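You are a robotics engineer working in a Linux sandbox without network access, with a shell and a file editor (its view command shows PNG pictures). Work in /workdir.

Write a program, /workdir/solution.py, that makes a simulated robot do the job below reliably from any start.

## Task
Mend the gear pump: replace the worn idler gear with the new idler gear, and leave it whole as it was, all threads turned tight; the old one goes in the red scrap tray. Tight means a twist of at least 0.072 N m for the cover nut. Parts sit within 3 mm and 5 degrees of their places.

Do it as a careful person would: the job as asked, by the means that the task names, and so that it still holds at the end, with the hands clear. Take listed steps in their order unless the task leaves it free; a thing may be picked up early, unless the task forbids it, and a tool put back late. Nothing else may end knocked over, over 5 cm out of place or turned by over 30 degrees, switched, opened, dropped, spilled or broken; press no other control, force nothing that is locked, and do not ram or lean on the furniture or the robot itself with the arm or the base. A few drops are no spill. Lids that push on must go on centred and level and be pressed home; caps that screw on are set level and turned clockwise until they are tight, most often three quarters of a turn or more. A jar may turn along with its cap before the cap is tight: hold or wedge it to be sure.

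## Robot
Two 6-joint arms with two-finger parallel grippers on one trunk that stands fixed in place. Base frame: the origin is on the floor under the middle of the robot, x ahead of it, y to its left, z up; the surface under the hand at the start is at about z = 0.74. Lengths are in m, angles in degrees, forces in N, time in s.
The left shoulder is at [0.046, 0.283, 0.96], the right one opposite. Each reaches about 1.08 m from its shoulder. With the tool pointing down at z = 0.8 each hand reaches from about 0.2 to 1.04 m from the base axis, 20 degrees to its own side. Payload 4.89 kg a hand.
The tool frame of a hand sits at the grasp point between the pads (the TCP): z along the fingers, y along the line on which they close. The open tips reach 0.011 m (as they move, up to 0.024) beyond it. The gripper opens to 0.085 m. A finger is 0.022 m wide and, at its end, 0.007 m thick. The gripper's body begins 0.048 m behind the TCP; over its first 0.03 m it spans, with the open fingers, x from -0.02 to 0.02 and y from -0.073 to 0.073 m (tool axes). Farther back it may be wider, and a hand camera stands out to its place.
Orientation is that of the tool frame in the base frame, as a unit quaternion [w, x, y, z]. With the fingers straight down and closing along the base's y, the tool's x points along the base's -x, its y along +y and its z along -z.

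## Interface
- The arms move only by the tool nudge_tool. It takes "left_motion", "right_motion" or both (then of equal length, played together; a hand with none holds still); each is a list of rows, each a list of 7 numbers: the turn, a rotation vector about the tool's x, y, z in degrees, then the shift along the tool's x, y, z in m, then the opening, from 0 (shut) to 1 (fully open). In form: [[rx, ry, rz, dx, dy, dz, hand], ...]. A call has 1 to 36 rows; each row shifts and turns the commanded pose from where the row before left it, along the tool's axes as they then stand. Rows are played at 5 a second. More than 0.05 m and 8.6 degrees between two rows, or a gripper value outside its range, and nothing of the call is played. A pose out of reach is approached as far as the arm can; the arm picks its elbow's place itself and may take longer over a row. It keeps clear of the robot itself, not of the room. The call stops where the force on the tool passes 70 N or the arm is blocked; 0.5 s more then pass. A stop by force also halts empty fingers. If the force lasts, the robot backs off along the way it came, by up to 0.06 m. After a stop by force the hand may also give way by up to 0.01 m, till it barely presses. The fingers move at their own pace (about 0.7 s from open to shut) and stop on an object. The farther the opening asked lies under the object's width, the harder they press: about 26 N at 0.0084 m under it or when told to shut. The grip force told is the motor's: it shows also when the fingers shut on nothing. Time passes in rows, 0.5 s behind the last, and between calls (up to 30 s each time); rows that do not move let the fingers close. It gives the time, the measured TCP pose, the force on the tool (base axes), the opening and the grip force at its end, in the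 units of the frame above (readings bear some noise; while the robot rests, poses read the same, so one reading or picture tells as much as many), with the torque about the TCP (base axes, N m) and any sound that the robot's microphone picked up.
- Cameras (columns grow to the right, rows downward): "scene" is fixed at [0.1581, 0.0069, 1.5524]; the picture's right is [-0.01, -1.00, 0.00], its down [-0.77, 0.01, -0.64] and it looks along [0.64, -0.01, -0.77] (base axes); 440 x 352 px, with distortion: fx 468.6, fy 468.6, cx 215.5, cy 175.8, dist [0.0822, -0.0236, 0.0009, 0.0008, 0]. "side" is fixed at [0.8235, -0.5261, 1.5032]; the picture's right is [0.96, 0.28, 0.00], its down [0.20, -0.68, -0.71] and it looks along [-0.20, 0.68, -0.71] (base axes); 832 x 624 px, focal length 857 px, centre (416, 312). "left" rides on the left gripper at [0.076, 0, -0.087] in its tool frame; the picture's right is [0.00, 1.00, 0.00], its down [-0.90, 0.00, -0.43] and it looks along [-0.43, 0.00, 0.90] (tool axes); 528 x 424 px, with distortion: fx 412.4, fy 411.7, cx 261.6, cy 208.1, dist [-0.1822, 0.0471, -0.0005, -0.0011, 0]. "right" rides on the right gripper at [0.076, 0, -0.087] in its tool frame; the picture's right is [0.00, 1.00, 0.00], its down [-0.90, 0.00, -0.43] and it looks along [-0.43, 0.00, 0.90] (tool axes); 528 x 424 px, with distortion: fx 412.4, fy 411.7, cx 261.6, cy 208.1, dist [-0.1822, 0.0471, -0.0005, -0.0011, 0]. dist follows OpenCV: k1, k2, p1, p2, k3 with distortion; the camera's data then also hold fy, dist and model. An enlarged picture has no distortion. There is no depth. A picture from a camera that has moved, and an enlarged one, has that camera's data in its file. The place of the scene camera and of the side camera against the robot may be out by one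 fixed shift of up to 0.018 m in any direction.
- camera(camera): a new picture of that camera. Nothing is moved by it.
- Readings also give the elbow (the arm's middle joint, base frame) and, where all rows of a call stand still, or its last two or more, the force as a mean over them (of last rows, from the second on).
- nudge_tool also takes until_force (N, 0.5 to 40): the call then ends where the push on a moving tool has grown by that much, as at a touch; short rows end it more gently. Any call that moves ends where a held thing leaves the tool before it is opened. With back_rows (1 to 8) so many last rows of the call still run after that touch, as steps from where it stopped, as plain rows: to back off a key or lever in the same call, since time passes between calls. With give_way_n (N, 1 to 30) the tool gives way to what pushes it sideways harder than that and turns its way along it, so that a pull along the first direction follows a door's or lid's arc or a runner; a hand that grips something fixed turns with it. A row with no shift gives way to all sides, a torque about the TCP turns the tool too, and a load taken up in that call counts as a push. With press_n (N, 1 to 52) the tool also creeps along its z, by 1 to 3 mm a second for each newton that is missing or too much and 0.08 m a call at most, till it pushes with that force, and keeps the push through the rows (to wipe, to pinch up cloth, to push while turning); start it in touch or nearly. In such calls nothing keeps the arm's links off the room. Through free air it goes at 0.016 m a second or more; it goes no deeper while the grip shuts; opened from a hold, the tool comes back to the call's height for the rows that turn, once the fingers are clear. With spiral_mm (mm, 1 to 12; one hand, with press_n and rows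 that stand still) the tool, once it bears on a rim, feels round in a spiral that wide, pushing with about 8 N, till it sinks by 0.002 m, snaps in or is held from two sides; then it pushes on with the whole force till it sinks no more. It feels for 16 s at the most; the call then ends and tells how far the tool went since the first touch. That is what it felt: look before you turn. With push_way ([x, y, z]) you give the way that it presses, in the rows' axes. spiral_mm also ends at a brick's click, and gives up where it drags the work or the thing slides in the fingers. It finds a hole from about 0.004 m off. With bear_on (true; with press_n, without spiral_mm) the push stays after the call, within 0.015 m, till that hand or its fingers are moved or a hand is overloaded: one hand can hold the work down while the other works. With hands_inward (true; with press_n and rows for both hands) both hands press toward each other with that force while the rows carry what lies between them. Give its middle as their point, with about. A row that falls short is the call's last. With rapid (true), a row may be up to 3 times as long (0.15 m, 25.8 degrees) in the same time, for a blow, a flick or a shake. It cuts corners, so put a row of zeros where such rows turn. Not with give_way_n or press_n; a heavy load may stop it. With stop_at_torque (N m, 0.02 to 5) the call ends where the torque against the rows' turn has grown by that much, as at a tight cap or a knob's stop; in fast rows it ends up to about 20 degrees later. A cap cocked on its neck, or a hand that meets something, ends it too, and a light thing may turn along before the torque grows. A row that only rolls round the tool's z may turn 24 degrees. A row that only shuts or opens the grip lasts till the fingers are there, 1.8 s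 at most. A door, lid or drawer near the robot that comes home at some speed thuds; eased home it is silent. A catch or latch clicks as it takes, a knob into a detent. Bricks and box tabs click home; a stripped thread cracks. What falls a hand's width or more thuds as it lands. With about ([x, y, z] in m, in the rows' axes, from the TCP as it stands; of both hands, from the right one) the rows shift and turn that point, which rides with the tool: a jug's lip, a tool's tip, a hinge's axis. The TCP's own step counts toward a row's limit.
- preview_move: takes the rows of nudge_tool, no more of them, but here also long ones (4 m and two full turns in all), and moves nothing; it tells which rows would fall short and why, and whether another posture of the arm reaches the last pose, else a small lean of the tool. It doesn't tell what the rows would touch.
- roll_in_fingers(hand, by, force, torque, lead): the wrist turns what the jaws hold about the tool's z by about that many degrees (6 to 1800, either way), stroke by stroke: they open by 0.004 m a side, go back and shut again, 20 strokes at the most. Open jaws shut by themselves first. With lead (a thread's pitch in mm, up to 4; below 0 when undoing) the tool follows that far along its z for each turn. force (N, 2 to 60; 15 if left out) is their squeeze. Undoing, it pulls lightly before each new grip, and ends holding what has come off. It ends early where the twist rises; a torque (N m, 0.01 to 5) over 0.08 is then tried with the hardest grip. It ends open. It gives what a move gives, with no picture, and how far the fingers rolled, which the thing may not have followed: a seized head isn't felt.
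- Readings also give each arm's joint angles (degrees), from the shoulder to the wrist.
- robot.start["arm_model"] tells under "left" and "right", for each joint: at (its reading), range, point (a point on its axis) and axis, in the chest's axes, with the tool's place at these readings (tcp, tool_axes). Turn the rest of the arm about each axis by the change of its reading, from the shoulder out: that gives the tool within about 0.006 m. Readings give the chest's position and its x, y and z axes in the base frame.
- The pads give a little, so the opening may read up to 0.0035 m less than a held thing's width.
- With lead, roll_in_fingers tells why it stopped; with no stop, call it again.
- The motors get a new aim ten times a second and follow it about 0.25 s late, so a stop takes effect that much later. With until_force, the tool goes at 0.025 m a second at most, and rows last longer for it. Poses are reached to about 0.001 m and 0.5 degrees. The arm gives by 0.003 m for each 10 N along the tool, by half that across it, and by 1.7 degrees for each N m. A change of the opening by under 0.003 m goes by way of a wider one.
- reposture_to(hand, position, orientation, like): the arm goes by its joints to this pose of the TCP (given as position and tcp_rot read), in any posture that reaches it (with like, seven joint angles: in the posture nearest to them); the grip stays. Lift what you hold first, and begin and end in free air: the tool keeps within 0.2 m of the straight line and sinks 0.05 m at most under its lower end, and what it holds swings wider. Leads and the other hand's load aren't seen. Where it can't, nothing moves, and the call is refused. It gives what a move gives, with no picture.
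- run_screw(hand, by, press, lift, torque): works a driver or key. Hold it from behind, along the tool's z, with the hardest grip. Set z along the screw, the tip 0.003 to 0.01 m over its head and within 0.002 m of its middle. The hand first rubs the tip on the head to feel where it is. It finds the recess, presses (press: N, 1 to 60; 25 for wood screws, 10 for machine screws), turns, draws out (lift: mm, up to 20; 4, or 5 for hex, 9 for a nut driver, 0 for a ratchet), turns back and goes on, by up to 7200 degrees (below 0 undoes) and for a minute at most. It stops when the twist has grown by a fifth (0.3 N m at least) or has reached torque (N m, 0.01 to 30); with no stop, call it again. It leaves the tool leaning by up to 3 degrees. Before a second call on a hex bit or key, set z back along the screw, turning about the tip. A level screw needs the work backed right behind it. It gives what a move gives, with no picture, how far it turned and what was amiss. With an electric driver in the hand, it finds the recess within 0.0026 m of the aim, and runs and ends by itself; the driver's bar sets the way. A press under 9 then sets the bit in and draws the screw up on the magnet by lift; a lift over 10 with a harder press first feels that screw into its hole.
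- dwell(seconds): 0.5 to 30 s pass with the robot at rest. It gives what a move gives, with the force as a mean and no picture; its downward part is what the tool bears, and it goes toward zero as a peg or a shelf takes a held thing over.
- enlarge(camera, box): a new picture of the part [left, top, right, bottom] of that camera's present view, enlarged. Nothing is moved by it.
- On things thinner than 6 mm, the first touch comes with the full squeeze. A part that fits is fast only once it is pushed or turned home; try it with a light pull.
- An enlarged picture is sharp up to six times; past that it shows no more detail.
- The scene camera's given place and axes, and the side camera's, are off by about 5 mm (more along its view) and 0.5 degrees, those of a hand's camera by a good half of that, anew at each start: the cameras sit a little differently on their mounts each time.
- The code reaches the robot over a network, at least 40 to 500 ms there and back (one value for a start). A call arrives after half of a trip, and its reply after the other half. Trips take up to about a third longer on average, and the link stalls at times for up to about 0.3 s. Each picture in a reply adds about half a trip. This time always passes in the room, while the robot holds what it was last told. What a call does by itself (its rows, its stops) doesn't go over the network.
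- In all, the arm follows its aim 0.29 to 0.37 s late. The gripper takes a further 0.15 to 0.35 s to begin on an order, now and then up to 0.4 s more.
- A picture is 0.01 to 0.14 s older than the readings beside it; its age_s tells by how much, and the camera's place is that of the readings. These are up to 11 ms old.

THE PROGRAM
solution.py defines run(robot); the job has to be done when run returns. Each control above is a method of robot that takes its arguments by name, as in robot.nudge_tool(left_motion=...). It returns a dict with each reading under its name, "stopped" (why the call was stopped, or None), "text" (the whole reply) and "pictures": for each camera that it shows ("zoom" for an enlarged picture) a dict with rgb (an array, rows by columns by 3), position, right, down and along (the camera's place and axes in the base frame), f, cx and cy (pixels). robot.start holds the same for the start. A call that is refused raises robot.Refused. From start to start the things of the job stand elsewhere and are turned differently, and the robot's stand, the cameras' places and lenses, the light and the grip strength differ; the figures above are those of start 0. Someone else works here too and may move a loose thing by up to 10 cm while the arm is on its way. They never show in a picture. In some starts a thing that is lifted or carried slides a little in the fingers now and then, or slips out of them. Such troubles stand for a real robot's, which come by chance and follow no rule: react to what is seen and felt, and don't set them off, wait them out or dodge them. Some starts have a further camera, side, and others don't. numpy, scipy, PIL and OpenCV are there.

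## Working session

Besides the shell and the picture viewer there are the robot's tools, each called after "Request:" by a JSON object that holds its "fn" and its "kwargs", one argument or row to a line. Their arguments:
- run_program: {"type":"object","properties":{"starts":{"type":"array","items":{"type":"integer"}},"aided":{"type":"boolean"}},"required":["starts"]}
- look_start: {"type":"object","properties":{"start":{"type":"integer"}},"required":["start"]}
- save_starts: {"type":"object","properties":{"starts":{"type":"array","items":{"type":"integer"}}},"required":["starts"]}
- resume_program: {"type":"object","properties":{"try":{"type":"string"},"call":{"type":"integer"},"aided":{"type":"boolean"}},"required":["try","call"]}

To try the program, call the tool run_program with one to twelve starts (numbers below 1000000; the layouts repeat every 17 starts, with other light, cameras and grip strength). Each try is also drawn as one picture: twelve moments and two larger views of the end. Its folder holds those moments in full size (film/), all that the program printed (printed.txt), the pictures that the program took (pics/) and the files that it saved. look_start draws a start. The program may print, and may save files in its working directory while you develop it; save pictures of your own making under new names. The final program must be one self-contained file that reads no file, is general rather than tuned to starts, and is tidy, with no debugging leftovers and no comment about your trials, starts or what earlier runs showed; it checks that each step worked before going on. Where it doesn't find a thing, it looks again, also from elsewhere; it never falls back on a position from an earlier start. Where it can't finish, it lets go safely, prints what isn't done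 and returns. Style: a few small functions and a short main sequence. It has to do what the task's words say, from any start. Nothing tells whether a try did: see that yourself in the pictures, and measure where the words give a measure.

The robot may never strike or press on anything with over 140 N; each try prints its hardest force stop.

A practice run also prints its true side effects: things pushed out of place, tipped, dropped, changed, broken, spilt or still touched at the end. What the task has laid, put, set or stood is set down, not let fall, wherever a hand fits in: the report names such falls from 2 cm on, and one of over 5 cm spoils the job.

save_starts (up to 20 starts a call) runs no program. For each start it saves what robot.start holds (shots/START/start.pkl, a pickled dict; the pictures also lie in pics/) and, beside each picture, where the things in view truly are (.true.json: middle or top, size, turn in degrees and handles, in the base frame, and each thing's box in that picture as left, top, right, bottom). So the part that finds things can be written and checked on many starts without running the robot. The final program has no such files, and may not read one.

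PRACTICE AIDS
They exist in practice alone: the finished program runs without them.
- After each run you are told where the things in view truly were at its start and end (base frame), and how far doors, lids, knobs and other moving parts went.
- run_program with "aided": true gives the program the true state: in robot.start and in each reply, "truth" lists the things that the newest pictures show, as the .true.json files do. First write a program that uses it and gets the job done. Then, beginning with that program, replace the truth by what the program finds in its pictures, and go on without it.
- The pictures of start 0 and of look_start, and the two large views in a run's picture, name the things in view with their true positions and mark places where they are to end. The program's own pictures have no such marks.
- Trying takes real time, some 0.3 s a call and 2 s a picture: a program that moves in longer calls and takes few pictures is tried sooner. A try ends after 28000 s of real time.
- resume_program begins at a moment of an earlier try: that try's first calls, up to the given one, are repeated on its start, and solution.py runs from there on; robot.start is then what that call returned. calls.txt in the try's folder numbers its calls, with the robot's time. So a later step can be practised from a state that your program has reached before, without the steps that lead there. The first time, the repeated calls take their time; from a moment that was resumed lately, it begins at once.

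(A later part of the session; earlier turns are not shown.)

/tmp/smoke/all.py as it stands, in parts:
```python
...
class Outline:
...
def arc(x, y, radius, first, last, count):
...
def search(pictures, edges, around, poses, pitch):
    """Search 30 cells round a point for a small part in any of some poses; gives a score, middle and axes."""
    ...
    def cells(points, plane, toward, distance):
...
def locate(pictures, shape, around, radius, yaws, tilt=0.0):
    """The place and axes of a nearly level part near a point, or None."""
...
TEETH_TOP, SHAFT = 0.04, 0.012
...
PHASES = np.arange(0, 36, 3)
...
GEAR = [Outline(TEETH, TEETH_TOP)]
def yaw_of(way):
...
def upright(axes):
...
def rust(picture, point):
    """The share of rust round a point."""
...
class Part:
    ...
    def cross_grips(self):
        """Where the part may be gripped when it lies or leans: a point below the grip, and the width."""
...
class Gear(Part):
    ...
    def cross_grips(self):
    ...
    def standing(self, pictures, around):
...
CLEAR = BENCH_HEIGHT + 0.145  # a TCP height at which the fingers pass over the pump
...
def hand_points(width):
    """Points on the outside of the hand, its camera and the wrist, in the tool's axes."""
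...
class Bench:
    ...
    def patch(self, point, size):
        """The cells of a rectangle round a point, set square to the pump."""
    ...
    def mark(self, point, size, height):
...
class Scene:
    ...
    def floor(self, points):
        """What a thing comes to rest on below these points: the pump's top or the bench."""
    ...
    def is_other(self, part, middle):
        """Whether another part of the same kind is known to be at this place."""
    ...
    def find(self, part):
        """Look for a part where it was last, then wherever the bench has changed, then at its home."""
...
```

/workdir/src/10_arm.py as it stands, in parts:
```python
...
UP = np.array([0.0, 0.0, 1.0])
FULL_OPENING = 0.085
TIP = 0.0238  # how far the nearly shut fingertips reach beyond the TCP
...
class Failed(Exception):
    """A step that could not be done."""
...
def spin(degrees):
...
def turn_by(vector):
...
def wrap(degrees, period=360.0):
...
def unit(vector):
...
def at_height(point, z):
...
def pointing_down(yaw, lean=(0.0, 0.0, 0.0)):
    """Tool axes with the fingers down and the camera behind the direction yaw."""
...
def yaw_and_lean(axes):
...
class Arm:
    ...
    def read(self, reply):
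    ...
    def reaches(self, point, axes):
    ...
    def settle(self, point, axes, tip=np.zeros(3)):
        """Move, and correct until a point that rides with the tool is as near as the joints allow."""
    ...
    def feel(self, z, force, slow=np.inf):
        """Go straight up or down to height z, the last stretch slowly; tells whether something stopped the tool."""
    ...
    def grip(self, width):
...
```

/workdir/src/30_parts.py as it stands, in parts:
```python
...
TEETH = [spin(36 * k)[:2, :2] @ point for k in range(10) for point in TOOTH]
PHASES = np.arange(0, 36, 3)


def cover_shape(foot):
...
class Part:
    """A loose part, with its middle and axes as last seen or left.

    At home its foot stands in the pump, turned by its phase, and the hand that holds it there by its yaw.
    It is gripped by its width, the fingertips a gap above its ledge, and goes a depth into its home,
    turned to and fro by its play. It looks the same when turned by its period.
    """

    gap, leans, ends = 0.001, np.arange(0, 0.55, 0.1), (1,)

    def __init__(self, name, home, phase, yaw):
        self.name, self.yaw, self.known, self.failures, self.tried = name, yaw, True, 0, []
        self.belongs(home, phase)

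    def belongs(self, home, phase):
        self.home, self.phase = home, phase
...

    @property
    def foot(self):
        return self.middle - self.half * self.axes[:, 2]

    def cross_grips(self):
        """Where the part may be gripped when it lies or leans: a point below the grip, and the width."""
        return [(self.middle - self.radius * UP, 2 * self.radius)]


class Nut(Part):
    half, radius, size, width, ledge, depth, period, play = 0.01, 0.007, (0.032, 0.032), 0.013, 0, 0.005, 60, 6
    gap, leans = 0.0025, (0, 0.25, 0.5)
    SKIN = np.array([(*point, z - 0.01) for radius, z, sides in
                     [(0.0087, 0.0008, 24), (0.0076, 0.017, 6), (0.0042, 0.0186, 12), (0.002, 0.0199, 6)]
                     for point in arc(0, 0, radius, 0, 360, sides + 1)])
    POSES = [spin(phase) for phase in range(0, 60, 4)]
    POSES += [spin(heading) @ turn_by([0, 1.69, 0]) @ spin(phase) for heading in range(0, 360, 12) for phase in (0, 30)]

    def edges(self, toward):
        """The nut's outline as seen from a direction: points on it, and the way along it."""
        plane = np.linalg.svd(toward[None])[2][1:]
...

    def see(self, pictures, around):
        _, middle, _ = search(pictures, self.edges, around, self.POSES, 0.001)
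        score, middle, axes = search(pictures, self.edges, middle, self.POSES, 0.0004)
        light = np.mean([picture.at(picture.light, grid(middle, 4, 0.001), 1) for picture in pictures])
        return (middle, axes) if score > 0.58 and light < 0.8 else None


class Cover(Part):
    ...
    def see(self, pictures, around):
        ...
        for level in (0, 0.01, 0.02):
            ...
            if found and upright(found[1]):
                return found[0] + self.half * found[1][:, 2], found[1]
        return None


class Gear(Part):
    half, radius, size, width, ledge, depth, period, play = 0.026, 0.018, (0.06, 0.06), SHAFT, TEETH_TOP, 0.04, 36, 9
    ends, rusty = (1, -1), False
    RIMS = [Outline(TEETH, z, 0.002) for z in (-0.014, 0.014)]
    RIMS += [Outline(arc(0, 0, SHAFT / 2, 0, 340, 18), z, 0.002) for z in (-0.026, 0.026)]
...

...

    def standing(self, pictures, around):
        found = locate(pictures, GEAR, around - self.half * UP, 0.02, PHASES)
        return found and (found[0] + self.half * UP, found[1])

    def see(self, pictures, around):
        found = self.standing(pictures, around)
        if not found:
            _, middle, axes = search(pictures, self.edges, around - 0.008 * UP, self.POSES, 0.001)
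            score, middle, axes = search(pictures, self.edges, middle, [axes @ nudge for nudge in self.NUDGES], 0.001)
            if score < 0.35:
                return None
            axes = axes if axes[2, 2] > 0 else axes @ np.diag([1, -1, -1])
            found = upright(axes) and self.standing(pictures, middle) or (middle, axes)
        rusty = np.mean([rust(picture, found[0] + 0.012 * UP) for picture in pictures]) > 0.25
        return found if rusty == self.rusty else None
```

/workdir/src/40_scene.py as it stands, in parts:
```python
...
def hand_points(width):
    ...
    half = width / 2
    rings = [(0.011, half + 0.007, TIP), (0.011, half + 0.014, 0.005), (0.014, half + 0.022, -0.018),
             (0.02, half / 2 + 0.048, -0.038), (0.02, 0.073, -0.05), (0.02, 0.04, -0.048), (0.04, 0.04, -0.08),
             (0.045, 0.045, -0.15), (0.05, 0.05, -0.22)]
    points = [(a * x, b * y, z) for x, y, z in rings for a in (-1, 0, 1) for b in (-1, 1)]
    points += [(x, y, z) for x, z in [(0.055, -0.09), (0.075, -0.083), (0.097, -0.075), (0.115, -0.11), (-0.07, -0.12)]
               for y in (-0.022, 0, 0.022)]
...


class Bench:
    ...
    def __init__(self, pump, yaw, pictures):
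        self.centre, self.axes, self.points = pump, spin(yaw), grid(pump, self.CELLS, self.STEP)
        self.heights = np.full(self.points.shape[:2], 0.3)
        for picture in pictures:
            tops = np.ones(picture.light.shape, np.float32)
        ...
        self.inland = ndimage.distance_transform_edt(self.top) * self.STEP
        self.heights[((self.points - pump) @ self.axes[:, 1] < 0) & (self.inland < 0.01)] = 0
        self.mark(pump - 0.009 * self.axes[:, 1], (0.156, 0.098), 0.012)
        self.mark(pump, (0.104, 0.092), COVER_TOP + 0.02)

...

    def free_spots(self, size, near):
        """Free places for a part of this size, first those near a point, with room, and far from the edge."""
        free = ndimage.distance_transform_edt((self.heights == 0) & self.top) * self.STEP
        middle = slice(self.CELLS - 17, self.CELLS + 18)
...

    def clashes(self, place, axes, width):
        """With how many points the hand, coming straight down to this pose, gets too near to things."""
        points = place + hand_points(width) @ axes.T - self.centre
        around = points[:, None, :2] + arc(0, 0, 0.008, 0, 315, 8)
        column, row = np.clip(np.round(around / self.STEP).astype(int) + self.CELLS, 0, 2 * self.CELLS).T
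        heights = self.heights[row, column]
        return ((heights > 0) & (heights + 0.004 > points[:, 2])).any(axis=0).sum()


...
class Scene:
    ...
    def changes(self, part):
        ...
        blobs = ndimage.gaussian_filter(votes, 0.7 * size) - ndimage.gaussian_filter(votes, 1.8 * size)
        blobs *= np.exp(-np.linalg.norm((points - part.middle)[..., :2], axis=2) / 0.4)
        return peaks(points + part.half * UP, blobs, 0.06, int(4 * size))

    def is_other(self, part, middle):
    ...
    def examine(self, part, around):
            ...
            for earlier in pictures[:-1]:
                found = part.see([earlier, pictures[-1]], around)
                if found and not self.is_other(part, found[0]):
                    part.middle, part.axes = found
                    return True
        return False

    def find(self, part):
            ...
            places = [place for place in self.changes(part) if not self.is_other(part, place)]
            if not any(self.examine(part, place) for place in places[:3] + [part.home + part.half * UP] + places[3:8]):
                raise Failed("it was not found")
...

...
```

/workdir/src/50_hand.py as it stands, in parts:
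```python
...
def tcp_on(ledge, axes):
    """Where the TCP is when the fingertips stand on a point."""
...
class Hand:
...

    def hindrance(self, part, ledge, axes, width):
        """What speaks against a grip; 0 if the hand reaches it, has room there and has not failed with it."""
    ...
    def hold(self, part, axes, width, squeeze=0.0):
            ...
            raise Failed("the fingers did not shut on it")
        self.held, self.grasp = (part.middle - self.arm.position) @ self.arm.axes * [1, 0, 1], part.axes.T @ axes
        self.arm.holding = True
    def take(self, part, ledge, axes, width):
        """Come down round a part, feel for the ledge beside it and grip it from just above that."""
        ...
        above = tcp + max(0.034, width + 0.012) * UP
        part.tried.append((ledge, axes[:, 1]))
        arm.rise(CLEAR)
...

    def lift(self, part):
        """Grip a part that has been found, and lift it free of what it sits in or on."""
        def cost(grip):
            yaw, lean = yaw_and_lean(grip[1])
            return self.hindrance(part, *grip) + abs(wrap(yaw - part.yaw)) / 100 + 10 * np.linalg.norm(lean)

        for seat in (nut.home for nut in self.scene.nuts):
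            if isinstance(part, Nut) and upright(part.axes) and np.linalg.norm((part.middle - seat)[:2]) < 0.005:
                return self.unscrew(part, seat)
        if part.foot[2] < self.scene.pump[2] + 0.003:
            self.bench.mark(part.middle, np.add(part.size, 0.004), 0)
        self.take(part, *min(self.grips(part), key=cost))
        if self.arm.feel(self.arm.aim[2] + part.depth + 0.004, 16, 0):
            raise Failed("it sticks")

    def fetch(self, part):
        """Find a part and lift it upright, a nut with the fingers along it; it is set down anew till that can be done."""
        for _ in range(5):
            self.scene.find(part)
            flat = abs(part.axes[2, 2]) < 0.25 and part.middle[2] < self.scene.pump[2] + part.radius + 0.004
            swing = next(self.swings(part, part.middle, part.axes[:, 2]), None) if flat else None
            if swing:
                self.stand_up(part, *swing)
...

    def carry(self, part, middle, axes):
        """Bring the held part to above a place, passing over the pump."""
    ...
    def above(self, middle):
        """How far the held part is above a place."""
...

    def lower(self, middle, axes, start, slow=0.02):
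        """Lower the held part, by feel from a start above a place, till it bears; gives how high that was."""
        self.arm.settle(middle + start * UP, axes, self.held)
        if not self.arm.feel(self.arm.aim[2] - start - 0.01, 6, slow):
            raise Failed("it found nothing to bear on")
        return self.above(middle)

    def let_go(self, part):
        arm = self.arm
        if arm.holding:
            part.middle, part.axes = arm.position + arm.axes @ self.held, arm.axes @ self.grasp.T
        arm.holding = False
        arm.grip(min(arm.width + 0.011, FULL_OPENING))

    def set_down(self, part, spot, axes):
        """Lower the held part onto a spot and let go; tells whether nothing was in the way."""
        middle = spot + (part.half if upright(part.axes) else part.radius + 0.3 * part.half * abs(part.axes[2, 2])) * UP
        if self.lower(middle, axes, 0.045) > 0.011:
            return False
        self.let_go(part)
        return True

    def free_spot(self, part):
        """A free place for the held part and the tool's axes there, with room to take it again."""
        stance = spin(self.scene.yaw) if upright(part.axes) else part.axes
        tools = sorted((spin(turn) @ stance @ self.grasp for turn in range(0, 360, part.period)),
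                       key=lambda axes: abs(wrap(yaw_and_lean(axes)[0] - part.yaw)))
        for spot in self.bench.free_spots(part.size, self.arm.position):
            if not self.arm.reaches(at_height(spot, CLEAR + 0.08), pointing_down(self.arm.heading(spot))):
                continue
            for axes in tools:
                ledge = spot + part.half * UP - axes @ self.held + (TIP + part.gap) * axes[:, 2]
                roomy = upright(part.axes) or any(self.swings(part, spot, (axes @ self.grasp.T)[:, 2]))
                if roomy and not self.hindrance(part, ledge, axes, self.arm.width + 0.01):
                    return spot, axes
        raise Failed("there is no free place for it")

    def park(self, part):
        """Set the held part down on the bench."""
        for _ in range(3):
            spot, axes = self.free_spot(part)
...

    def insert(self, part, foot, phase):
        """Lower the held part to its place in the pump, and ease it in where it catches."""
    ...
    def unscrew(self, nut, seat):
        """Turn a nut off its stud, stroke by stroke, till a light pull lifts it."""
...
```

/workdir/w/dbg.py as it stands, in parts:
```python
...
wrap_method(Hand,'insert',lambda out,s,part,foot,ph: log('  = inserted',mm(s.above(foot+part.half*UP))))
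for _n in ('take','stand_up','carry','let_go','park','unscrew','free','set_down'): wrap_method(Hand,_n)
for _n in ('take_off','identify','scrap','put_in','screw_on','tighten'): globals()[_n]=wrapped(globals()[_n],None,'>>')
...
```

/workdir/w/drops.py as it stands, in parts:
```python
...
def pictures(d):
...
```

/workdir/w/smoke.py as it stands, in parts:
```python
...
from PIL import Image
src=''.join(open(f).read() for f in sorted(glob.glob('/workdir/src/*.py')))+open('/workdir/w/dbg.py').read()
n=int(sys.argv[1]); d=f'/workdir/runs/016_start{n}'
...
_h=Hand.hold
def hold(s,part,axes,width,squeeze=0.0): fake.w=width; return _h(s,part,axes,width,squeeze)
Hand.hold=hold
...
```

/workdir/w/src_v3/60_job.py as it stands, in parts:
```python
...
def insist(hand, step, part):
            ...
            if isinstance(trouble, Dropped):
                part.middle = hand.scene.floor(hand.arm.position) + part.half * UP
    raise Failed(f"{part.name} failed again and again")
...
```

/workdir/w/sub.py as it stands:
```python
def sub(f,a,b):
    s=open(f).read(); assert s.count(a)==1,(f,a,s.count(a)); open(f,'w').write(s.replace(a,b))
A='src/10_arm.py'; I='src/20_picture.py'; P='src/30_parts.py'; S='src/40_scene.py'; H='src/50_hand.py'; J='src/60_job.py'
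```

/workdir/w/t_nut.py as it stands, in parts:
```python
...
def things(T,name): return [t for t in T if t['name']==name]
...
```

```bash
cd /workdir && python3 - <<'EOF'
exec(open('w/sub.py').read())
# ---- parts ----
sub(P,'''    gap, leans, ends = 0.001, np.arange(0, 0.55, 0.1), (1,)
''','''    gap, leans, ends, rusty = 0.001, np.arange(0, 0.55, 0.1), (1,), False
''')
sub(P,'''    def cross_grips(self):
        """Where the part may be gripped when it lies or leans: a point below the grip, and the width."""
        return [(self.middle - self.radius * UP, 2 * self.radius)]
''','''    @property
    def rest(self):
        """About how high the middle is when the part rests on something as it is turned."""
        return self.half if upright(self.axes) else self.radius + 0.3 * self.half * abs(self.axes[2, 2])

    def slant(self, tool):
        """How far a hand that grips the part like this would lean with the part stood up."""
        return np.arccos(min(max(-end * self.axes[:, 2] @ tool[:, 2] for end in self.ends), 1))

    def grips(self):
        """The ways to grip the part as it stands or lies: a ledge for the fingertips, the tool's axes and a width."""
        if upright(self.axes):
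            ledge = self.foot + self.ledge * self.axes[:, 2]
            return [(ledge, self.axes @ pointing_down(turn, -lean * spin(turn)[:, 1]), self.width)
                    for turn in range(0, 360, min(self.period, 180)) for lean in self.leans]
        ways = [end * unit(self.axes[:, 2] * [1, 1, 0]) for end in self.ends]
        return [(self.middle - self.radius * (UP + 0.4 * lean * way),
                 pointing_down(yaw_of(way) + turn, lean * np.cross(UP, way)), 2 * self.radius)
                for way in ways for turn in (0, 180) for lean in (0, 0.4, MOST_LEAN - 0.05)]
''')
sub(P,'''PHASES = np.arange(0, 36, 3)
''','''PHASES = np.arange(0, 36, 3)
MOST_LEAN = 0.9  # how far the hand may lean over the bench, in radians
''')
sub(P,'''    POSES += [spin(heading) @ turn_by([0, 1.69, 0]) @ spin(phase) for heading in range(0, 360, 12) for phase in (0, 30)]
''','''    POSES += [spin(heading) @ turn_by([0, tilt, 0]) @ spin(phase)
              for tilt in (1.69, 2.55) for heading in range(0, 360, 12) for phase in (0, 30)]
''')
sub(P,'''        _, middle, _ = search(pictures, self.edges, around, self.POSES, 0.001)
''','''        _, middle, _ = search(pictures, self.edges, around + 0.014 * UP, self.POSES, 0.001)
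''')
sub(P,'''        return (middle, axes) if score > 0.58 and light < 0.8 else None
''','''        if score > 0.58 and light < 0.8:
            yield middle, axes
''')
sub(P,'''                return found[0] + self.half * found[1][:, 2], found[1]
        return None
''','''                yield found[0] + self.half * found[1][:, 2], found[1]
''')
sub(P,'''    ends, rusty = (1, -1), False
''','''    ends = 1, -1
''')
sub(P,'''    def cross_grips(self):
        ends = [self.middle + end * 0.027 * self.axes[:, 2] for end in self.ends]
        return super().cross_grips() + [(end - 0.01 * UP, SHAFT) for end in ends if end[2] > self.middle[2] - 0.006]
''','''    def grips(self):
        """A gear that lies or leans may also be taken by an end of its shaft."""
        ways = [end * self.axes[:, 2] for end in self.ends if end * self.axes[2, 2] > -0.2 and not upright(self.axes)]
        return super().grips() + [(self.middle + 0.027 * way - 0.01 * UP, pointing_down(yaw_of(way) + turn), SHAFT)
                                  for way in ways for turn in (0, 180)]
''')
s=open(P).read(); i=s.index('    def standing(self')
open(P,'w').write(s[:i]+'''    def standing(self, pictures, around):
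        found = locate(pictures, GEAR, around - self.half * UP, 0.03, PHASES)
        return found and (found[0] + self.half * UP, found[1])

    def any_gears(self, pictures, around):
        """Gears that stand at this level, on the block or in a pocket, and then one in any pose."""
        yield from filter(None, (self.standing(pictures, around + level * UP) for level in (0, 0.024, 0.036, -0.04)))
        _, middle, axes = max((search(pictures, self.edges, around + level * UP, self.POSES, 0.001)
                               for level in (0.012, -0.03)), key=lambda result: result[0])
        score, middle, axes = search(pictures, self.edges, middle, [axes @ nudge for nudge in self.NUDGES], 0.001)
        if score > 0.35:
            axes = axes if axes[2, 2] > 0 else axes @ END_OVER_END
            yield upright(axes) and self.standing(pictures, middle) or (middle, axes)

    def see(self, pictures, around):
        for middle, axes in self.any_gears(pictures, around):
            if (np.mean([rust(picture, middle + 0.012 * UP) for picture in pictures]) > 0.25) == self.rusty:
                yield middle, axes
''')
sub(P,'''PHASES = np.arange(0, 36, 3)
''','''PHASES, END_OVER_END = np.arange(0, 36, 3), np.diag([1, -1, -1])
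''')
# ---- scene ----
sub(S,'''    rings = [(0.011, half + 0.007, TIP), (0.011, half + 0.014, 0.005), (0.014, half + 0.022, -0.018),
             (0.02, half / 2 + 0.048, -0.038), (0.02, 0.073, -0.05), (0.02, 0.04, -0.048), (0.04, 0.04, -0.08),
             (0.045, 0.045, -0.15), (0.05, 0.05, -0.22)]
    points = [(a * x, b * y, z) for x, y, z in rings for a in (-1, 0, 1) for b in (-1, 1)]
''','''    fingers = [(0.011, half + 0.007, TIP), (0.011, half + 0.014, 0.005), (0.014, half + 0.022, -0.018),
               (0.02, half / 2 + 0.048, -0.038), (0.02, 0.073, -0.05)]
    body = [(0.02, 0.05, -0.048), (0.03, 0.05, -0.065)] + [(0.045, 0.045, -z) for z in np.arange(0.08, 0.23, 0.025)]
    points = [(a * x, b * y, z) for x, y, z in fingers for a in (-1, 0, 1) for b in (-1, 1)]
    points += [(a * x, b * y, z) for x, y, z in body for a in (-1, 1) for b in (-1, -0.5, 0, 0.5, 1)]
''')
sub(S,'''        self.heights[((self.points - pump) @ self.axes[:, 1] < 0) & (self.inland < 0.01)] = 0
''','''        behind = (self.points - pump) @ self.axes[:, 1]
        self.heights[(behind < 0) & (self.inland < 0.01)] = 0
        tall = ndimage.binary_opening((self.heights > 0.2) & (self.inland > 0.02) & (behind > 0.1), iterations=6)
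        self.open = self.top & (behind < behind[tall].min(initial=1))  # where the hand may go: in front of what is tall
''')
sub(S,"distance_transform_edt((self.heights == 0) & self.top)","distance_transform_edt((self.heights == 0) & self.open)")
sub(S,'''    def clashes(self, place, axes, width):
        """With how many points the hand, coming straight down to this pose, gets too near to things."""
        points = place + hand_points(width) @ axes.T - self.centre
        around = points[:, None, :2] + arc(0, 0, 0.008, 0, 315, 8)
        column, row = np.clip(np.round(around / self.STEP).astype(int) + self.CELLS, 0, 2 * self.CELLS).T
        heights = self.heights[row, column]
        return ((heights > 0) & (heights + 0.004 > points[:, 2])).any(axis=0).sum()
''','''    def cells(self, points):
        steps = np.round((points[..., :2] - self.centre[:2]) / self.STEP).astype(int)
        return tuple(np.clip(steps + self.CELLS, 0, 2 * self.CELLS).T[::-1])

    def clashes(self, place, axes, width):
        """With how many points the hand, coming straight down to this pose, gets too near to things."""
        points = place + hand_points(width) @ axes.T
        heights = self.heights[self.cells(points[:, None, :2] + arc(0, 0, 0.008, 0, 315, 8))]
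        return (np.where(heights > 0, heights + 0.004, -0.005) > points[:, 2] - self.centre[2]).any(axis=0).sum()
''')
sub(S,'''        blobs *= np.exp(-np.linalg.norm((points - part.middle)[..., :2], axis=2) / 0.4)
''','''        blobs *= np.exp(-np.linalg.norm((points - part.middle)[..., :2], axis=2) / 0.4)
        blobs *= self.bench.open[self.bench.cells(points)].T
''')
sub(S,'''                found = part.see([earlier, pictures[-1]], around)
                if found and not self.is_other(part, found[0]):
                    part.middle, part.axes = found
                    return True
''','''                for middle, axes in part.see([earlier, pictures[-1]], around):
                    if not self.is_other(part, middle):
                        part.middle, part.axes = middle, axes
                        return True
''')
sub(S,"+ places[3:8]):","+ places[3:10]):")
# ---- hand ----
s=open(H).read(); i=s.index('    def hindrance('); j=s.index('    def hold(')
s=s[:i]+'''    def hindrance(self, tcp, axes, width):
        """What speaks against a pose; 0 if the hand reaches it from above and has room there."""
        if not self.arm.reaches(at_height(tcp, CLEAR + 0.035), axes):
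            return 1000
        return self.bench.clashes(tcp, axes, width + 0.009)

    def cost(self, part, ledge, axes, width):
        """Best is a grip that has room, has not failed, leans little and lets a lying part be stood up."""
        yaw, lean = yaw_and_lean(axes)
        tried = sum(np.linalg.norm(ledge - place) < 0.008 and np.trace(axes.T @ tool) > 2.9 for place, tool in part.tried)
        cost = self.hindrance(tcp_on(ledge, axes) + part.gap * UP, axes, width) + 30 * tried
        if upright(part.axes):
            return cost + abs(wrap(yaw - part.yaw)) / 100 + 10 * np.linalg.norm(lean)
        return cost + max(np.linalg.norm(lean), 0 if part.rusty else part.slant(axes)) / 3 - width

'''+s[j:]
i=s.index('    def lift('); j=s.index('    def carry(')
s=s[:i]+'''    def lift(self, part):
        """Grip a part that has been found, and lift it free of what it sits in or on."""
        for seat in (nut.home for nut in self.scene.nuts):
            if isinstance(part, Nut) and upright(part.axes) and np.linalg.norm((part.middle - seat)[:2]) < 0.005:
                return self.unscrew(part, seat)
        if part.middle[2] < self.scene.pump[2] + part.rest + 0.003:
            self.bench.clear(part)
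        self.take(part, *min(part.grips(), key=lambda grip: self.cost(part, *grip)))
        if self.arm.feel(self.arm.aim[2] + part.depth + 0.004, 16, 0):
            raise Failed("it sticks")

    def fetch(self, part):
        """Find a part and lift it upright, a nut with the fingers along it; it is set down anew till that can be done."""
        for _ in range(5):
            self.scene.find(part)
            self.lift(part)
            if upright(part.axes) and (self.grasp[2, 2] < -0.999 or not isinstance(part, Nut)):
                return
            self.park(part)
        raise Failed("it does not stay upright")

'''+s[j:]
i=s.index('    def lower('); j=s.index('    def insert(')
s=s[:i]+'''    def lower(self, middle, axes, start, slow=0.02):
        """Lower the held part, by feel from a start above a place, till it bears; gives how high that was."""
        self.arm.settle(middle + start * UP, axes, self.held)
        self.arm.feel(self.arm.aim[2] - start - 0.01, 6, slow)
        return self.above(middle)

    def let_go(self, part):
        arm = self.arm
        if arm.holding:
            part.middle, part.axes = arm.position + arm.axes @ self.held, arm.axes @ self.grasp.T
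        arm.holding = False
        arm.grip(min(arm.width + 0.011, FULL_OPENING))

    def set_down(self, part, spot, axes):
        """Lower the held part onto a spot and let go; tells whether nothing was in the way."""
        if self.lower(spot + part.rest * UP, axes, 0.045) > 0.011:
            return False
        self.let_go(part)
        return True

    def takeable(self, part):
        """Whether there is room to take a standing part from straight above, or a lying one so as to stand it up."""
        most = 0.01 if upright(part.axes) else MOST_LEAN
        return any(part.slant(axes) < most and not self.hindrance(tcp_on(ledge, axes) + part.gap * UP, axes, width)
                   for ledge, axes, width in part.grips())

    def free_spot(self, part):
        """A free place for the held part, upright if the grip allows that and else lying, and the tool's axes there."""
        stance, axis = spin(self.scene.yaw), part.axes[:, 2]
        if -self.grasp[2, 2] < np.cos(MOST_LEAN):
            stance = turn_by(unit(np.cross(UP, axis)) * (1.66 - np.arccos(axis[2]))) @ part.axes
        stances = sorted((spin(turn) @ stance for turn in range(0, 360, part.period)),
                         key=lambda axes: abs(wrap(yaw_and_lean(axes @ self.grasp)[0] - part.yaw)))
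        for spot in self.bench.free_spots(part.size, self.arm.position):
            for part.axes in stances:
                part.middle, tool = spot + part.rest * UP, part.axes @ self.grasp
                if not self.hindrance(part.middle - tool @ self.held, tool, self.arm.width + 0.01) and self.takeable(part):
                    return spot, tool
        raise Failed("there is no free place for it")

    def park(self, part):
        """Set the held part down on the bench."""
        for _ in range(3):
            spot, axes = self.free_spot(part)
            self.carry(part, spot, axes)
            if self.set_down(part, spot, axes):
                return self.bench.occupy(part)
            self.bench.mark(spot, part.size, 0.05)
        raise Failed("it could not be set down")

'''+s[j:]
open(H,'w').write(s)
sub(H,'''        self.held, self.grasp = (part.middle''','''        if -1 in part.ends and part.axes[:, 2] @ axes[:, 2] > 0:
            part.axes = part.axes @ END_OVER_END
        self.held, self.grasp = (part.middle''')
sub(H,"part.tried.append((ledge, axes[:, 1]))","part.tried.append((ledge, axes))")
sub(S,'''    def free_spots(self, size, near):''','''    def occupy(self, part):
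        """Note that a part has been set down; clear() takes that back."""
        self.taken[part] = self.patch(part.middle, part.size) & (self.heights == 0)
        self.heights[self.taken[part]] = max(2 * part.half, 0.02)

    def clear(self, part):
        if part in self.taken:
            self.heights[self.taken.pop(part)] = 0

    def free_spots(self, size, near):''')
sub(S,'''        self.heights = np.full(self.points.shape[:2], 0.3)
''','''        self.heights, self.taken = np.full(self.points.shape[:2], 0.3), {}
''')
sub(H,'''        if part.middle[2] < self.scene.pump[2] + part.rest + 0.003:
            self.bench.clear(part)
''','''        self.bench.clear(part)
''')
sub(J,"hand.scene.floor(hand.arm.position) + part.half * UP","hand.scene.floor(hand.arm.position + hand.arm.axes @ hand.held) + part.half * UP")
sub('w/dbg.py',"'take','stand_up',","'take',")
EOF
for n in 0 5 9 14; do python3 w/smoke.py $n | tr '\n' ' '; grep -A1 'park the cover' /tmp/smoke/log.txt | tail -1; done
```

```text
new gear est-true [-0.6 -0.9 -0.5] The pump is mended. ended at 825.100000000006 s, calls 351 cpu 5.26270055770874   > carry the cover [ 874.4 -248.9  739.5] <-45 0>
new gear est-true [ 0.  -1.2 -0.2] The pump is mended. ended at 821.7000000000063 s, calls 351 cpu 5.148488521575928   > carry the cover [786.  571.8 739.8] <-0 0>
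new gear est-true [ 0.1 -1.  -0.6] The pump is mended. ended at 820.9000000000061 s, calls 351 cpu 5.208414077758789   > carry the cover [790.1 342.  739.4] <0 0>
new gear est-true [ 0.1 -1.1  0. ] The pump is mended. ended at 818.1000000000059 s, calls 351 cpu 5.715052604675293   > carry the cover [908.1 359.9 740. ] <-0 0>
```

```bash
cd /workdir && ls && wc -l src/*.py && cat src/10_arm.py src/20_picture.py
```

```text
log.txt
pics
runs
shots
solution.py
src
start0
w
  204 src/10_arm.py
  214 src/20_picture.py
  166 src/30_parts.py
  257 src/40_scene.py
  183 src/50_hand.py
  117 src/60_job.py
 1141 total
"""Mend the gear pump: nuts and cover off, idler gear swapped, cover and nuts on again."""
import cv2
import numpy as np
from scipy import ndimage
from scipy.optimize import least_squares
from scipy.spatial.transform import Rotation

UP = np.array([0.0, 0.0, 1.0])
FULL_OPENING = 0.085
TIP = 0.0238  # how far the nearly shut fingertips reach beyond the TCP
PITCH = 0.00125


class Failed(Exception):
    """A step that could not be done."""


class Dropped(Failed):
    """A part has slipped out of the fingers."""


def spin(degrees):
    return Rotation.from_euler("z", degrees, degrees=True).as_matrix()


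def turn_by(vector):
    return Rotation.from_rotvec(vector).as_matrix()


def turn_of(matrix):
    return Rotation.from_matrix(matrix).as_rotvec()


def wrap(degrees, period=360.0):
    return (degrees + period / 2) % period - period / 2


def unit(vector):
    return vector / max(np.linalg.norm(vector), 1e-12)


def at_height(point, z):
    return np.array([point[0], point[1], z])


def pointing_down(yaw, lean=(0.0, 0.0, 0.0)):
    """Tool axes with the fingers down and the camera behind the direction yaw."""
    return turn_by(lean) @ spin(yaw) @ np.diag([-1.0, 1.0, -1.0])


def yaw_and_lean(axes):
    lean = unit(np.cross(-UP, axes[:, 2])) * np.arccos(np.clip(-axes[2, 2], -1, 1))
    level = turn_by(-lean) @ axes
    return np.degrees(np.arctan2(-level[1, 0], -level[0, 0])), lean


class Arm:
    """One arm: its readings, the pose last commanded, and straight moves."""

    def __init__(self, robot, side):
        self.robot, self.side = robot, side
        self.read(robot.start)
        self.aim, self.aim_axes, self.opening = self.position, self.axes, 1.0
        self.holding = False
        model = robot.start["arm_model"][side]
        joints = np.array(model["point"]) + robot.start["chest position"]
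        tcp = np.array(model["tcp"]) + robot.start["chest position"]
        across = np.array(model["axis"][1])
        links = np.diff(joints[[1, 3, 4]], axis=0)
        self.shoulder = joints[0]
        self.offset = (tcp - joints[0]) @ across
        self.span = np.linalg.norm(links - np.outer(links @ across, across), axis=1).sum()
        self.hand_length = (tcp - joints[5]) @ self.axes[:, 2]
        self.wrist_length = np.linalg.norm(np.cross(tcp - joints[5], self.axes[:, 2]))

    def read(self, reply):
        def get(name):
            return reply[f"{self.side}_{name}"]

        self.position = np.array(get("position"))
        self.axes = Rotation.from_quat(np.roll(get("tcp_rot"), -1)).as_matrix()
        self.width = get("gripper_width")
        self.force = np.array(reply.get(f"{self.side}_mean force", get("wrist_force")))
        self.twist = get("ft_torque")[2]
        self.stopped = "at the end of its reach" if "out of reach" in reply["text"] else reply["stopped"]

    def heading(self, point):
        """The yaw at which the last joint is in the middle of its range."""
        x, y = (point - self.shoulder)[:2]
        return np.degrees(np.arctan2(y, x) - np.arcsin(np.clip(self.offset / np.hypot(x, y), -1, 1)))

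    def nearest_yaw(self, point, yaw, period, wanted=0.0):
        """Of the yaws alike by period, the one nearest to heading + wanted."""
        middle = self.heading(point) + wanted
        return middle + wrap(yaw - middle, period)

    def reaches(self, point, axes):
        wrist = point - axes[:, 2] * self.hand_length
        out = spin(self.heading(wrist))[:, 0]
        way = wrist - unit(np.cross(axes[:, 2], np.cross(UP, out))) * self.wrist_length - self.shoulder
        roll = wrap(yaw_and_lean(axes)[0] - self.heading(wrist))
        return abs(roll) < 160 and way @ out > 0.07 and 0.19 < np.hypot(way @ out, way[2]) < self.span - 0.012

    def lean(self, point, degrees):
        """A lean that brings the wrist nearer to the shoulder."""
        return -np.radians(degrees) * spin(self.heading(point))[:, 1]

    def play(self, rows, **options):
        """Play rows of [turn, shift, opening]; tells whether they all ran."""
        rows = [[float(value) for value in row] for row in rows]
        for first in range(0, len(rows), 36):
            part = rows[first:first + 36]
            try:
                self.read(self.robot.nudge_tool(**{f"{self.side}_motion": part}, **options))
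            except self.robot.Refused as refusal:
                raise Failed(f"a move was refused: {refusal}")
            if self.stopped or "press_n" in options:
                self.aim, self.aim_axes = self.position, self.aim_axes if "until_force" in options else self.axes
            else:
                for row in part:
                    self.aim = self.aim + self.aim_axes @ row[3:6]
                    self.aim_axes = self.aim_axes @ turn_by(np.radians(row[:3]))
            if self.holding and (self.width < 0.006 or "left the tool" in (self.stopped or "")):
                self.holding = False
                raise Dropped("it slipped out of the fingers")
            if self.stopped:
                return False
        return True

    def rows_to(self, point, axes):
        def unwound(place, tool):
            yaw, lean = yaw_and_lean(tool)
            return self.nearest_yaw(place - tool[:, 2] * self.hand_length, yaw, 360), lean

        (yaw0, lean0), (yaw1, lean1) = unwound(self.aim, self.aim_axes), unwound(point, axes)
        count = int(max(np.linalg.norm(point - self.aim) / 0.04, np.linalg.norm(lean1 - lean0) / 0.09)) + 1
        roll = yaw1 - yaw0 - np.clip(yaw1 - yaw0, -6 * count, 6 * count)
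        rolls = [[0, 0, -roll / (abs(roll) // 23 + 1), 0, 0, 0, self.opening]] * int(abs(roll) // 23 + 1)
        # Rolling toward the middle of the joint's range comes first, away from it last.
        roll_first = abs(yaw0 - self.heading(self.aim)) > abs(yaw1 - self.heading(point))
        yaw0, yaw1 = (yaw0 + roll, yaw1) if roll_first else (yaw0, yaw1 - roll)
        tools = [pointing_down(yaw, lean) for yaw, lean in
                 zip(np.linspace(yaw0, yaw1, count + 1), np.linspace(lean0, lean1, count + 1))]
        rows = [[*np.degrees(turn_of(a.T @ b)), *(a.T @ (point - self.aim) / count), self.opening]
                for a, b in zip(tools, tools[1:])]
        return rows if abs(roll) < 1e-6 else rolls + rows if roll_first else rows + rolls

    def still(self, count=1):
        return [[0, 0, 0, 0, 0, 0, self.opening]] * count

    def open_to(self, width):
        """The row, if one is needed, that brings the fingers to a width."""
        if width is None or abs(width / FULL_OPENING - self.opening) < 1e-6:
            return []
        self.opening = width / FULL_OPENING
        return self.still()

    def move(self, point, axes=None, width=None):
        """A straight move through free air; what it misses by corrects the next one."""
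        axes = self.aim_axes if axes is None else axes
        if not self.play(self.open_to(width) + self.rows_to(point, axes) + self.still(2)):
            raise Failed(f"the arm was {self.stopped}")
        miss = self.position - self.aim
        self.aim = self.aim + miss * (0.5 if np.linalg.norm(miss) < 0.002 else 0.85)
        self.aim_axes = turn_by(0.4 * turn_of(self.axes @ self.aim_axes.T)) @ self.aim_axes

    def settle(self, point, axes, tip=np.zeros(3)):
        """Move, and correct until a point that rides with the tool is as near as the joints allow."""
        for _ in range(4):
            self.move(point - axes @ tip, axes)
            miss = self.position + self.axes @ tip - point
            if np.hypot(*self.force[:2]) > 6:
                raise Failed("something is in the hand's way")
            if np.hypot(*miss[:2]) < 0.0006 and abs(miss[2]) < 0.0015:
                return
        if np.linalg.norm(miss) > 0.003:
            raise Failed("a place was out of reach")

    def rise(self, z):
        if self.aim[2] < z - 0.003:
            self.move(at_height(self.aim, z))

    def feel(self, z, force, slow=np.inf):
        """Go straight up or down to height z, the last stretch slowly; tells whether something stopped the tool."""
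        rows, way = [], z - self.aim[2]
        last = np.clip(way, -slow, slow)
        for stretch, step in ((way - last, 0.004), (last, 0.0015)):
            count = int(np.ceil(abs(stretch) / step))
            rows += [[0, 0, 0, *(self.aim_axes[2] * stretch / count), self.opening] for _ in range(count)]
        return not self.play(rows, until_force=force)

    def press(self, force, rows, **options):
        """Play rows while the tool creeps straight down till it pushes with a force."""
        self.play(rows, press_n=force, push_way=(-self.aim_axes[2]).tolist(), **options)

    def grip(self, width):
        self.play(self.open_to(width))

    def screw(self, degrees, width, step=24, **options):
        """Grip and turn along the thread, clockwise for degrees over 0; tells whether all of it ran."""
        count = int(np.ceil(abs(degrees) / step))
        shut = self.open_to(width)
        row = [0, 0, degrees / count, 0, 0, PITCH * degrees / 360 / count, self.opening]
        return self.play(shut + [row] * count, **options)


# Tints are (log green/red, log green/blue), with the colour cast taken out.
TINTS = {"bench": (0.24, 0.19), "grey": (0.02, -0.02), "blue": (0.35, -0.39),
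         "red": (-1.15, 0.1), "wood": (-0.22, 0.43), "rust": (-0.45, 0.35)}


class Picture:
    """A picture with its lens and the pose of its camera."""

    def __init__(self, data):
        self.rgb = data["rgb"].astype(np.float32)
        self.position = np.array(data["position"])
        self.axes = np.array([data["right"], data["down"], data["along"]]).T
        self.focal = np.array([data["f"], data.get("fy", data["f"])])
        self.centre = np.array([data["cx"], data["cy"]])
        self.dist = np.array(data.get("dist", np.zeros(5)), float)
        logs = np.log(cv2.GaussianBlur(self.rgb, (0, 0), 1.0) + 1)
        tint = logs[..., 1:2] - logs[..., ::2]
        bench = np.array(TINTS["bench"])
        for _ in range(4):
            green = (np.linalg.norm(tint - bench, axis=2) < 0.11) & (self.rgb[..., 1] > 40)
            bench = np.median(tint[green], axis=0) if green.sum() > 500 else bench
        self.tint = (tint - bench + TINTS["bench"]).astype(np.float32)
        self.light = self.rgb.mean(axis=2) / np.median(self.rgb[green] if green.sum() > 500 else self.rgb)

    def mask(self, colour, within):
        return (np.linalg.norm(self.tint - TINTS[colour], axis=2) < within).astype(np.float32)

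    def pixels(self, points):
        seen = (points - self.position) @ self.axes
        x, y = np.moveaxis(np.clip(seen[..., :2] / np.maximum(seen[..., 2:], 0.01), -1.2, 1.2), -1, 0)
        k1, k2, p1, p2, k3 = self.dist
        r2 = x * x + y * y
        gain = 1 + r2 * (k1 + r2 * (k2 + r2 * k3)) + 2 * (p1 * y + p2 * x)
        return np.stack([x * gain + p2 * r2, y * gain + p1 * r2], axis=-1) * self.focal + self.centre

    def ray(self, pixel):
        plain = (np.array(pixel, float).reshape(1, 1, 2) - self.centre) / self.focal
        way = self.axes @ np.append(cv2.undistortPoints(plain, np.eye(3), self.dist), 1)
        return way / np.linalg.norm(way)

    def sample(self, layer, pixels, outside=np.nan):
        places = np.atleast_3d(pixels.T).T.astype(np.float32)
        values = cv2.remap(layer, places[..., 0], places[..., 1], cv2.INTER_LINEAR,
                           borderMode=cv2.BORDER_CONSTANT, borderValue=(outside,) * 3)
        return values.reshape(pixels.shape[:-1] + layer.shape[2:])

    def at(self, layer, points, outside=np.nan):
        return self.sample(layer, self.pixels(points), outside)


def grid(centre, cells, pitch):
    """A level square of points round centre, cells to each side."""
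    x, y = np.meshgrid(*[np.arange(-cells, cells + 1) * pitch] * 2)
    return centre + np.stack([x, y, 0 * x], axis=-1)


class Outline:
    """A level edge of a part: points on it, and the way out of the part at each."""

    def __init__(self, corners, z, spacing=0.001):
        corners = np.array(corners, float)
        points, normals = [], []
        for start, end in zip(corners, np.roll(corners, -1, axis=0)):
            length = np.linalg.norm(end - start)
            count = max(round(length / spacing), 1)
            points += [[*(start + (end - start) * (k + 0.5) / count), z] for k in range(count)]
            normals += [[(end - start)[1] / length, (start - end)[0] / length, 0]] * count
        self.points, self.normals, self.z = np.array(points), np.array(normals), z


def arc(x, y, radius, first, last, count):
    angles = np.radians(np.linspace(first, last, count))
    return [(x + radius * np.cos(a), y + radius * np.sin(a)) for a in angles]


def rounded(length, width, radius):
    x, y = length / 2 - radius, width / 2 - radius
    return [point for k, (a, b) in enumerate([(x, y), (-x, y), (-x, -y), (x, -y)])
            for point in arc(a, b, radius, 90 * k, 90 * k + 90, 7)]


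def edge_field(image):
    """The way across the edge at each pixel, its angle doubled so that both sides count alike."""
    image = cv2.GaussianBlur(np.log(image + 10), (0, 0), 0.8)
    slope = np.nan_to_num((np.gradient(image, axis=1) + 1j * np.gradient(image, axis=0)) ** 2)
    field = slope.sum(axis=2) / (np.abs(slope).sum(axis=2) + 0.002)
    return np.dstack([field.real, field.imag]).astype(np.float32)


def correlate(field, offsets, ways, size):
    """How well edges at these offsets, with these doubled ways, lie on the field at each shift."""
    cells = np.round(offsets).astype(int) + size
    template = np.zeros((2 * size + 1, 2 * size + 1, 2), np.float32)
    np.add.at(template, (cells[:, 1], cells[:, 0]), np.c_[ways.real, ways.imag])
    return cv2.matchTemplate(field, template, cv2.TM_CCORR)


def match(picture, shape, around, radius, yaws, pitch=0.001):
    """Search round a point for a level part; gives its place, yaw and a score up to 1."""
    reach, scores = int(radius / pitch), 0
    for outline in shape:
        size = int(np.linalg.norm(outline.points[:, :2], axis=1).max() / pitch) + 2
        field = edge_field(picture.at(picture.rgb, grid(around + outline.z * UP, reach + size, pitch)))
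        layers = [correlate(field, outline.points @ turn.T / pitch, (outline.normals @ turn.T @ [1, 1j, 0]) ** 2, size)
                  for turn in map(spin, yaws)]
        scores = scores + np.array(layers) / sum(len(other.points) for other in shape)
    turn, row, column = np.unravel_index(scores.argmax(), scores.shape)
    return around + np.array([column - reach, row - reach, 0]) * pitch, yaws[turn], scores.max()


def search(pictures, edges, around, poses, pitch):
    """Search 30 cells round a point for a small part in any of some poses; gives a score, middle and axes."""
    shifts = np.mgrid[-30:31, -30:31, -30:31].reshape(3, -1).T * pitch
    size, views = int(0.031 / pitch), []

    def cells(points, plane, toward, distance):
        return points @ plane.T * (distance / (distance - points @ toward) / pitch)[:, None]

    for picture in pictures:
        toward = unit(picture.position - around)
        right = unit(np.cross(picture.axes[:, 1], toward))
        view = np.array([right, np.cross(toward, right)]), toward, np.linalg.norm(picture.position - around)
        field = edge_field(picture.at(picture.rgb, around + grid(0, 55 + size, pitch)[..., :2] @ view[0]))
        column, row = np.clip(np.round(cells(shifts, *view)).astype(int) + 55, 0, 110).T
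        views.append((view, field, row * 111 + column))
    results = []
    for axes in poses:
        scores = 0
        for view, field, index in views:
            points, along = edges(view[1] @ axes)
            ways = along @ axes.T @ view[0].T @ [1j, -1]
            ways = ways ** 2 / (abs(ways) + 1e-9) / abs(ways).sum()
            scores = scores + correlate(field, cells(points @ axes.T, *view), ways, size).ravel()[index]
        results.append((scores.max() / len(views), around + shifts[scores.argmax()], axes))
    return max(results, key=lambda result: result[0])


def nearest_edges(picture, points, normals, reach):
    """For points of an outline: which have an edge near, its pixel, and the way across it."""
    pixels = picture.pixels(points)
    along = picture.pixels(points + 1e-4 * np.cross(UP, normals)) - pixels
    along /= np.linalg.norm(along, axis=1, keepdims=True) + 1e-12
    across = along[:, ::-1] * [1, -1]
    steps = np.arange(-reach - 1, reach + 1.1, 0.5)
    line = pixels[:, None] + steps[:, None] * across[:, None]
    colours = sum(picture.sample(picture.rgb, line + k * along[:, None]) for k in (-1, 0, 1)) / 3
    slope = np.linalg.norm(colours[:, 2:] - colours[:, :-2], axis=2)
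    slope = np.nan_to_num(ndimage.gaussian_filter1d(slope, 1.0, axis=1))
    before, here, after = slope[:, :-2], slope[:, 1:-1], slope[:, 2:]
    crests = here * (here > before) * (here >= after) * np.exp(-(steps[2:-2] / reach) ** 2)
    best = np.arange(len(points)), crests.argmax(axis=1)
    between = 0.25 * (before - after)[best] / np.minimum((before - 2 * here + after)[best], -1e-6)
    found = crests[best] > 4
    return found, (pixels + (steps[2:-2][best[1]] + between)[:, None] * across)[found], across[found]


def fit(pictures, shape, guesses, spread):
    """Fit a part's outlines to the pictures' edges, from one (place, yaw) guess a picture.

    Unknown are the part's shift and turn and, where spread goes on, the camera's on its mount;
    spread tells how far each may be out. Gives the place, the axes and the share of edges met.
    """
    points, normals = np.vstack([o.points for o in shape]), np.vstack([o.normals for o in shape])
    poses = [(place, spin(yaw)) for place, yaw in guesses]
    (start, level), spread = poses[0], np.pad(spread, (0, 12 - len(spread)))
    mounts, values = [(picture.position, picture.axes) for picture in pictures], np.zeros(np.count_nonzero(spread))

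    def apply(values):
        change = np.zeros(12)
        change[spread > 0] = values * spread[spread > 0]
        for picture, (position, axes) in zip(pictures, mounts):
            picture.position, picture.axes = position + axes @ change[6:9], axes @ turn_by(change[9:])
        return start + change[:3], level @ turn_by(change[3:6])

    def misses(values):
        place, axes = apply(values)
        return np.concatenate([((picture.pixels(place + points[found] @ axes.T) - pixels) * across).sum(axis=1)
                               for picture, (found, pixels, across) in zip(pictures, edges)] + [0.4 * values])

    for reach in (3, 2, 2):
        edges = [nearest_edges(picture, place + points @ axes.T, normals @ axes.T, reach)
                 for picture, (place, axes) in zip(pictures, poses)]
        values = least_squares(misses, values, loss="cauchy", f_scale=0.4).x
        poses = [apply(values)] * len(pictures)
    return *poses[0], (np.abs(misses(values)) < 0.8).sum() / len(points) / len(pictures)


def locate(pictures, shape, around, radius, yaws, tilt=0.0):
    """The place and axes of a nearly level part near a point, or None."""
    matches = [match(picture, shape, around, radius, yaws) for picture in pictures]
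    if min(score for *_, score in matches) < 0.25:
        return None
    place, axes, share = fit(pictures, shape, [found[:2] for found in matches], [0.003, 0.003, 0.005, tilt, tilt, 0.1])
    return (place, axes) if share > 0.45 else None


def peaks(points, votes, least, apart):
    """The points at which the votes peak, the highest first."""
    peak = (votes == ndimage.maximum_filter(votes, apart)) & (votes > least)
    return list(points[peak][np.argsort(-votes[peak])])


def largest(mask):
    labels, _ = ndimage.label(mask)
    return labels == 1 + np.bincount(labels.ravel(), minlength=2)[1:].argmax()


def filled(mask):
    hull = np.zeros(mask.shape, np.uint8)
    if mask.any():
        cv2.fillConvexPoly(hull, cv2.convexHull(cv2.findNonZero(mask.astype(np.uint8))), 1)
    return hull > 0
```

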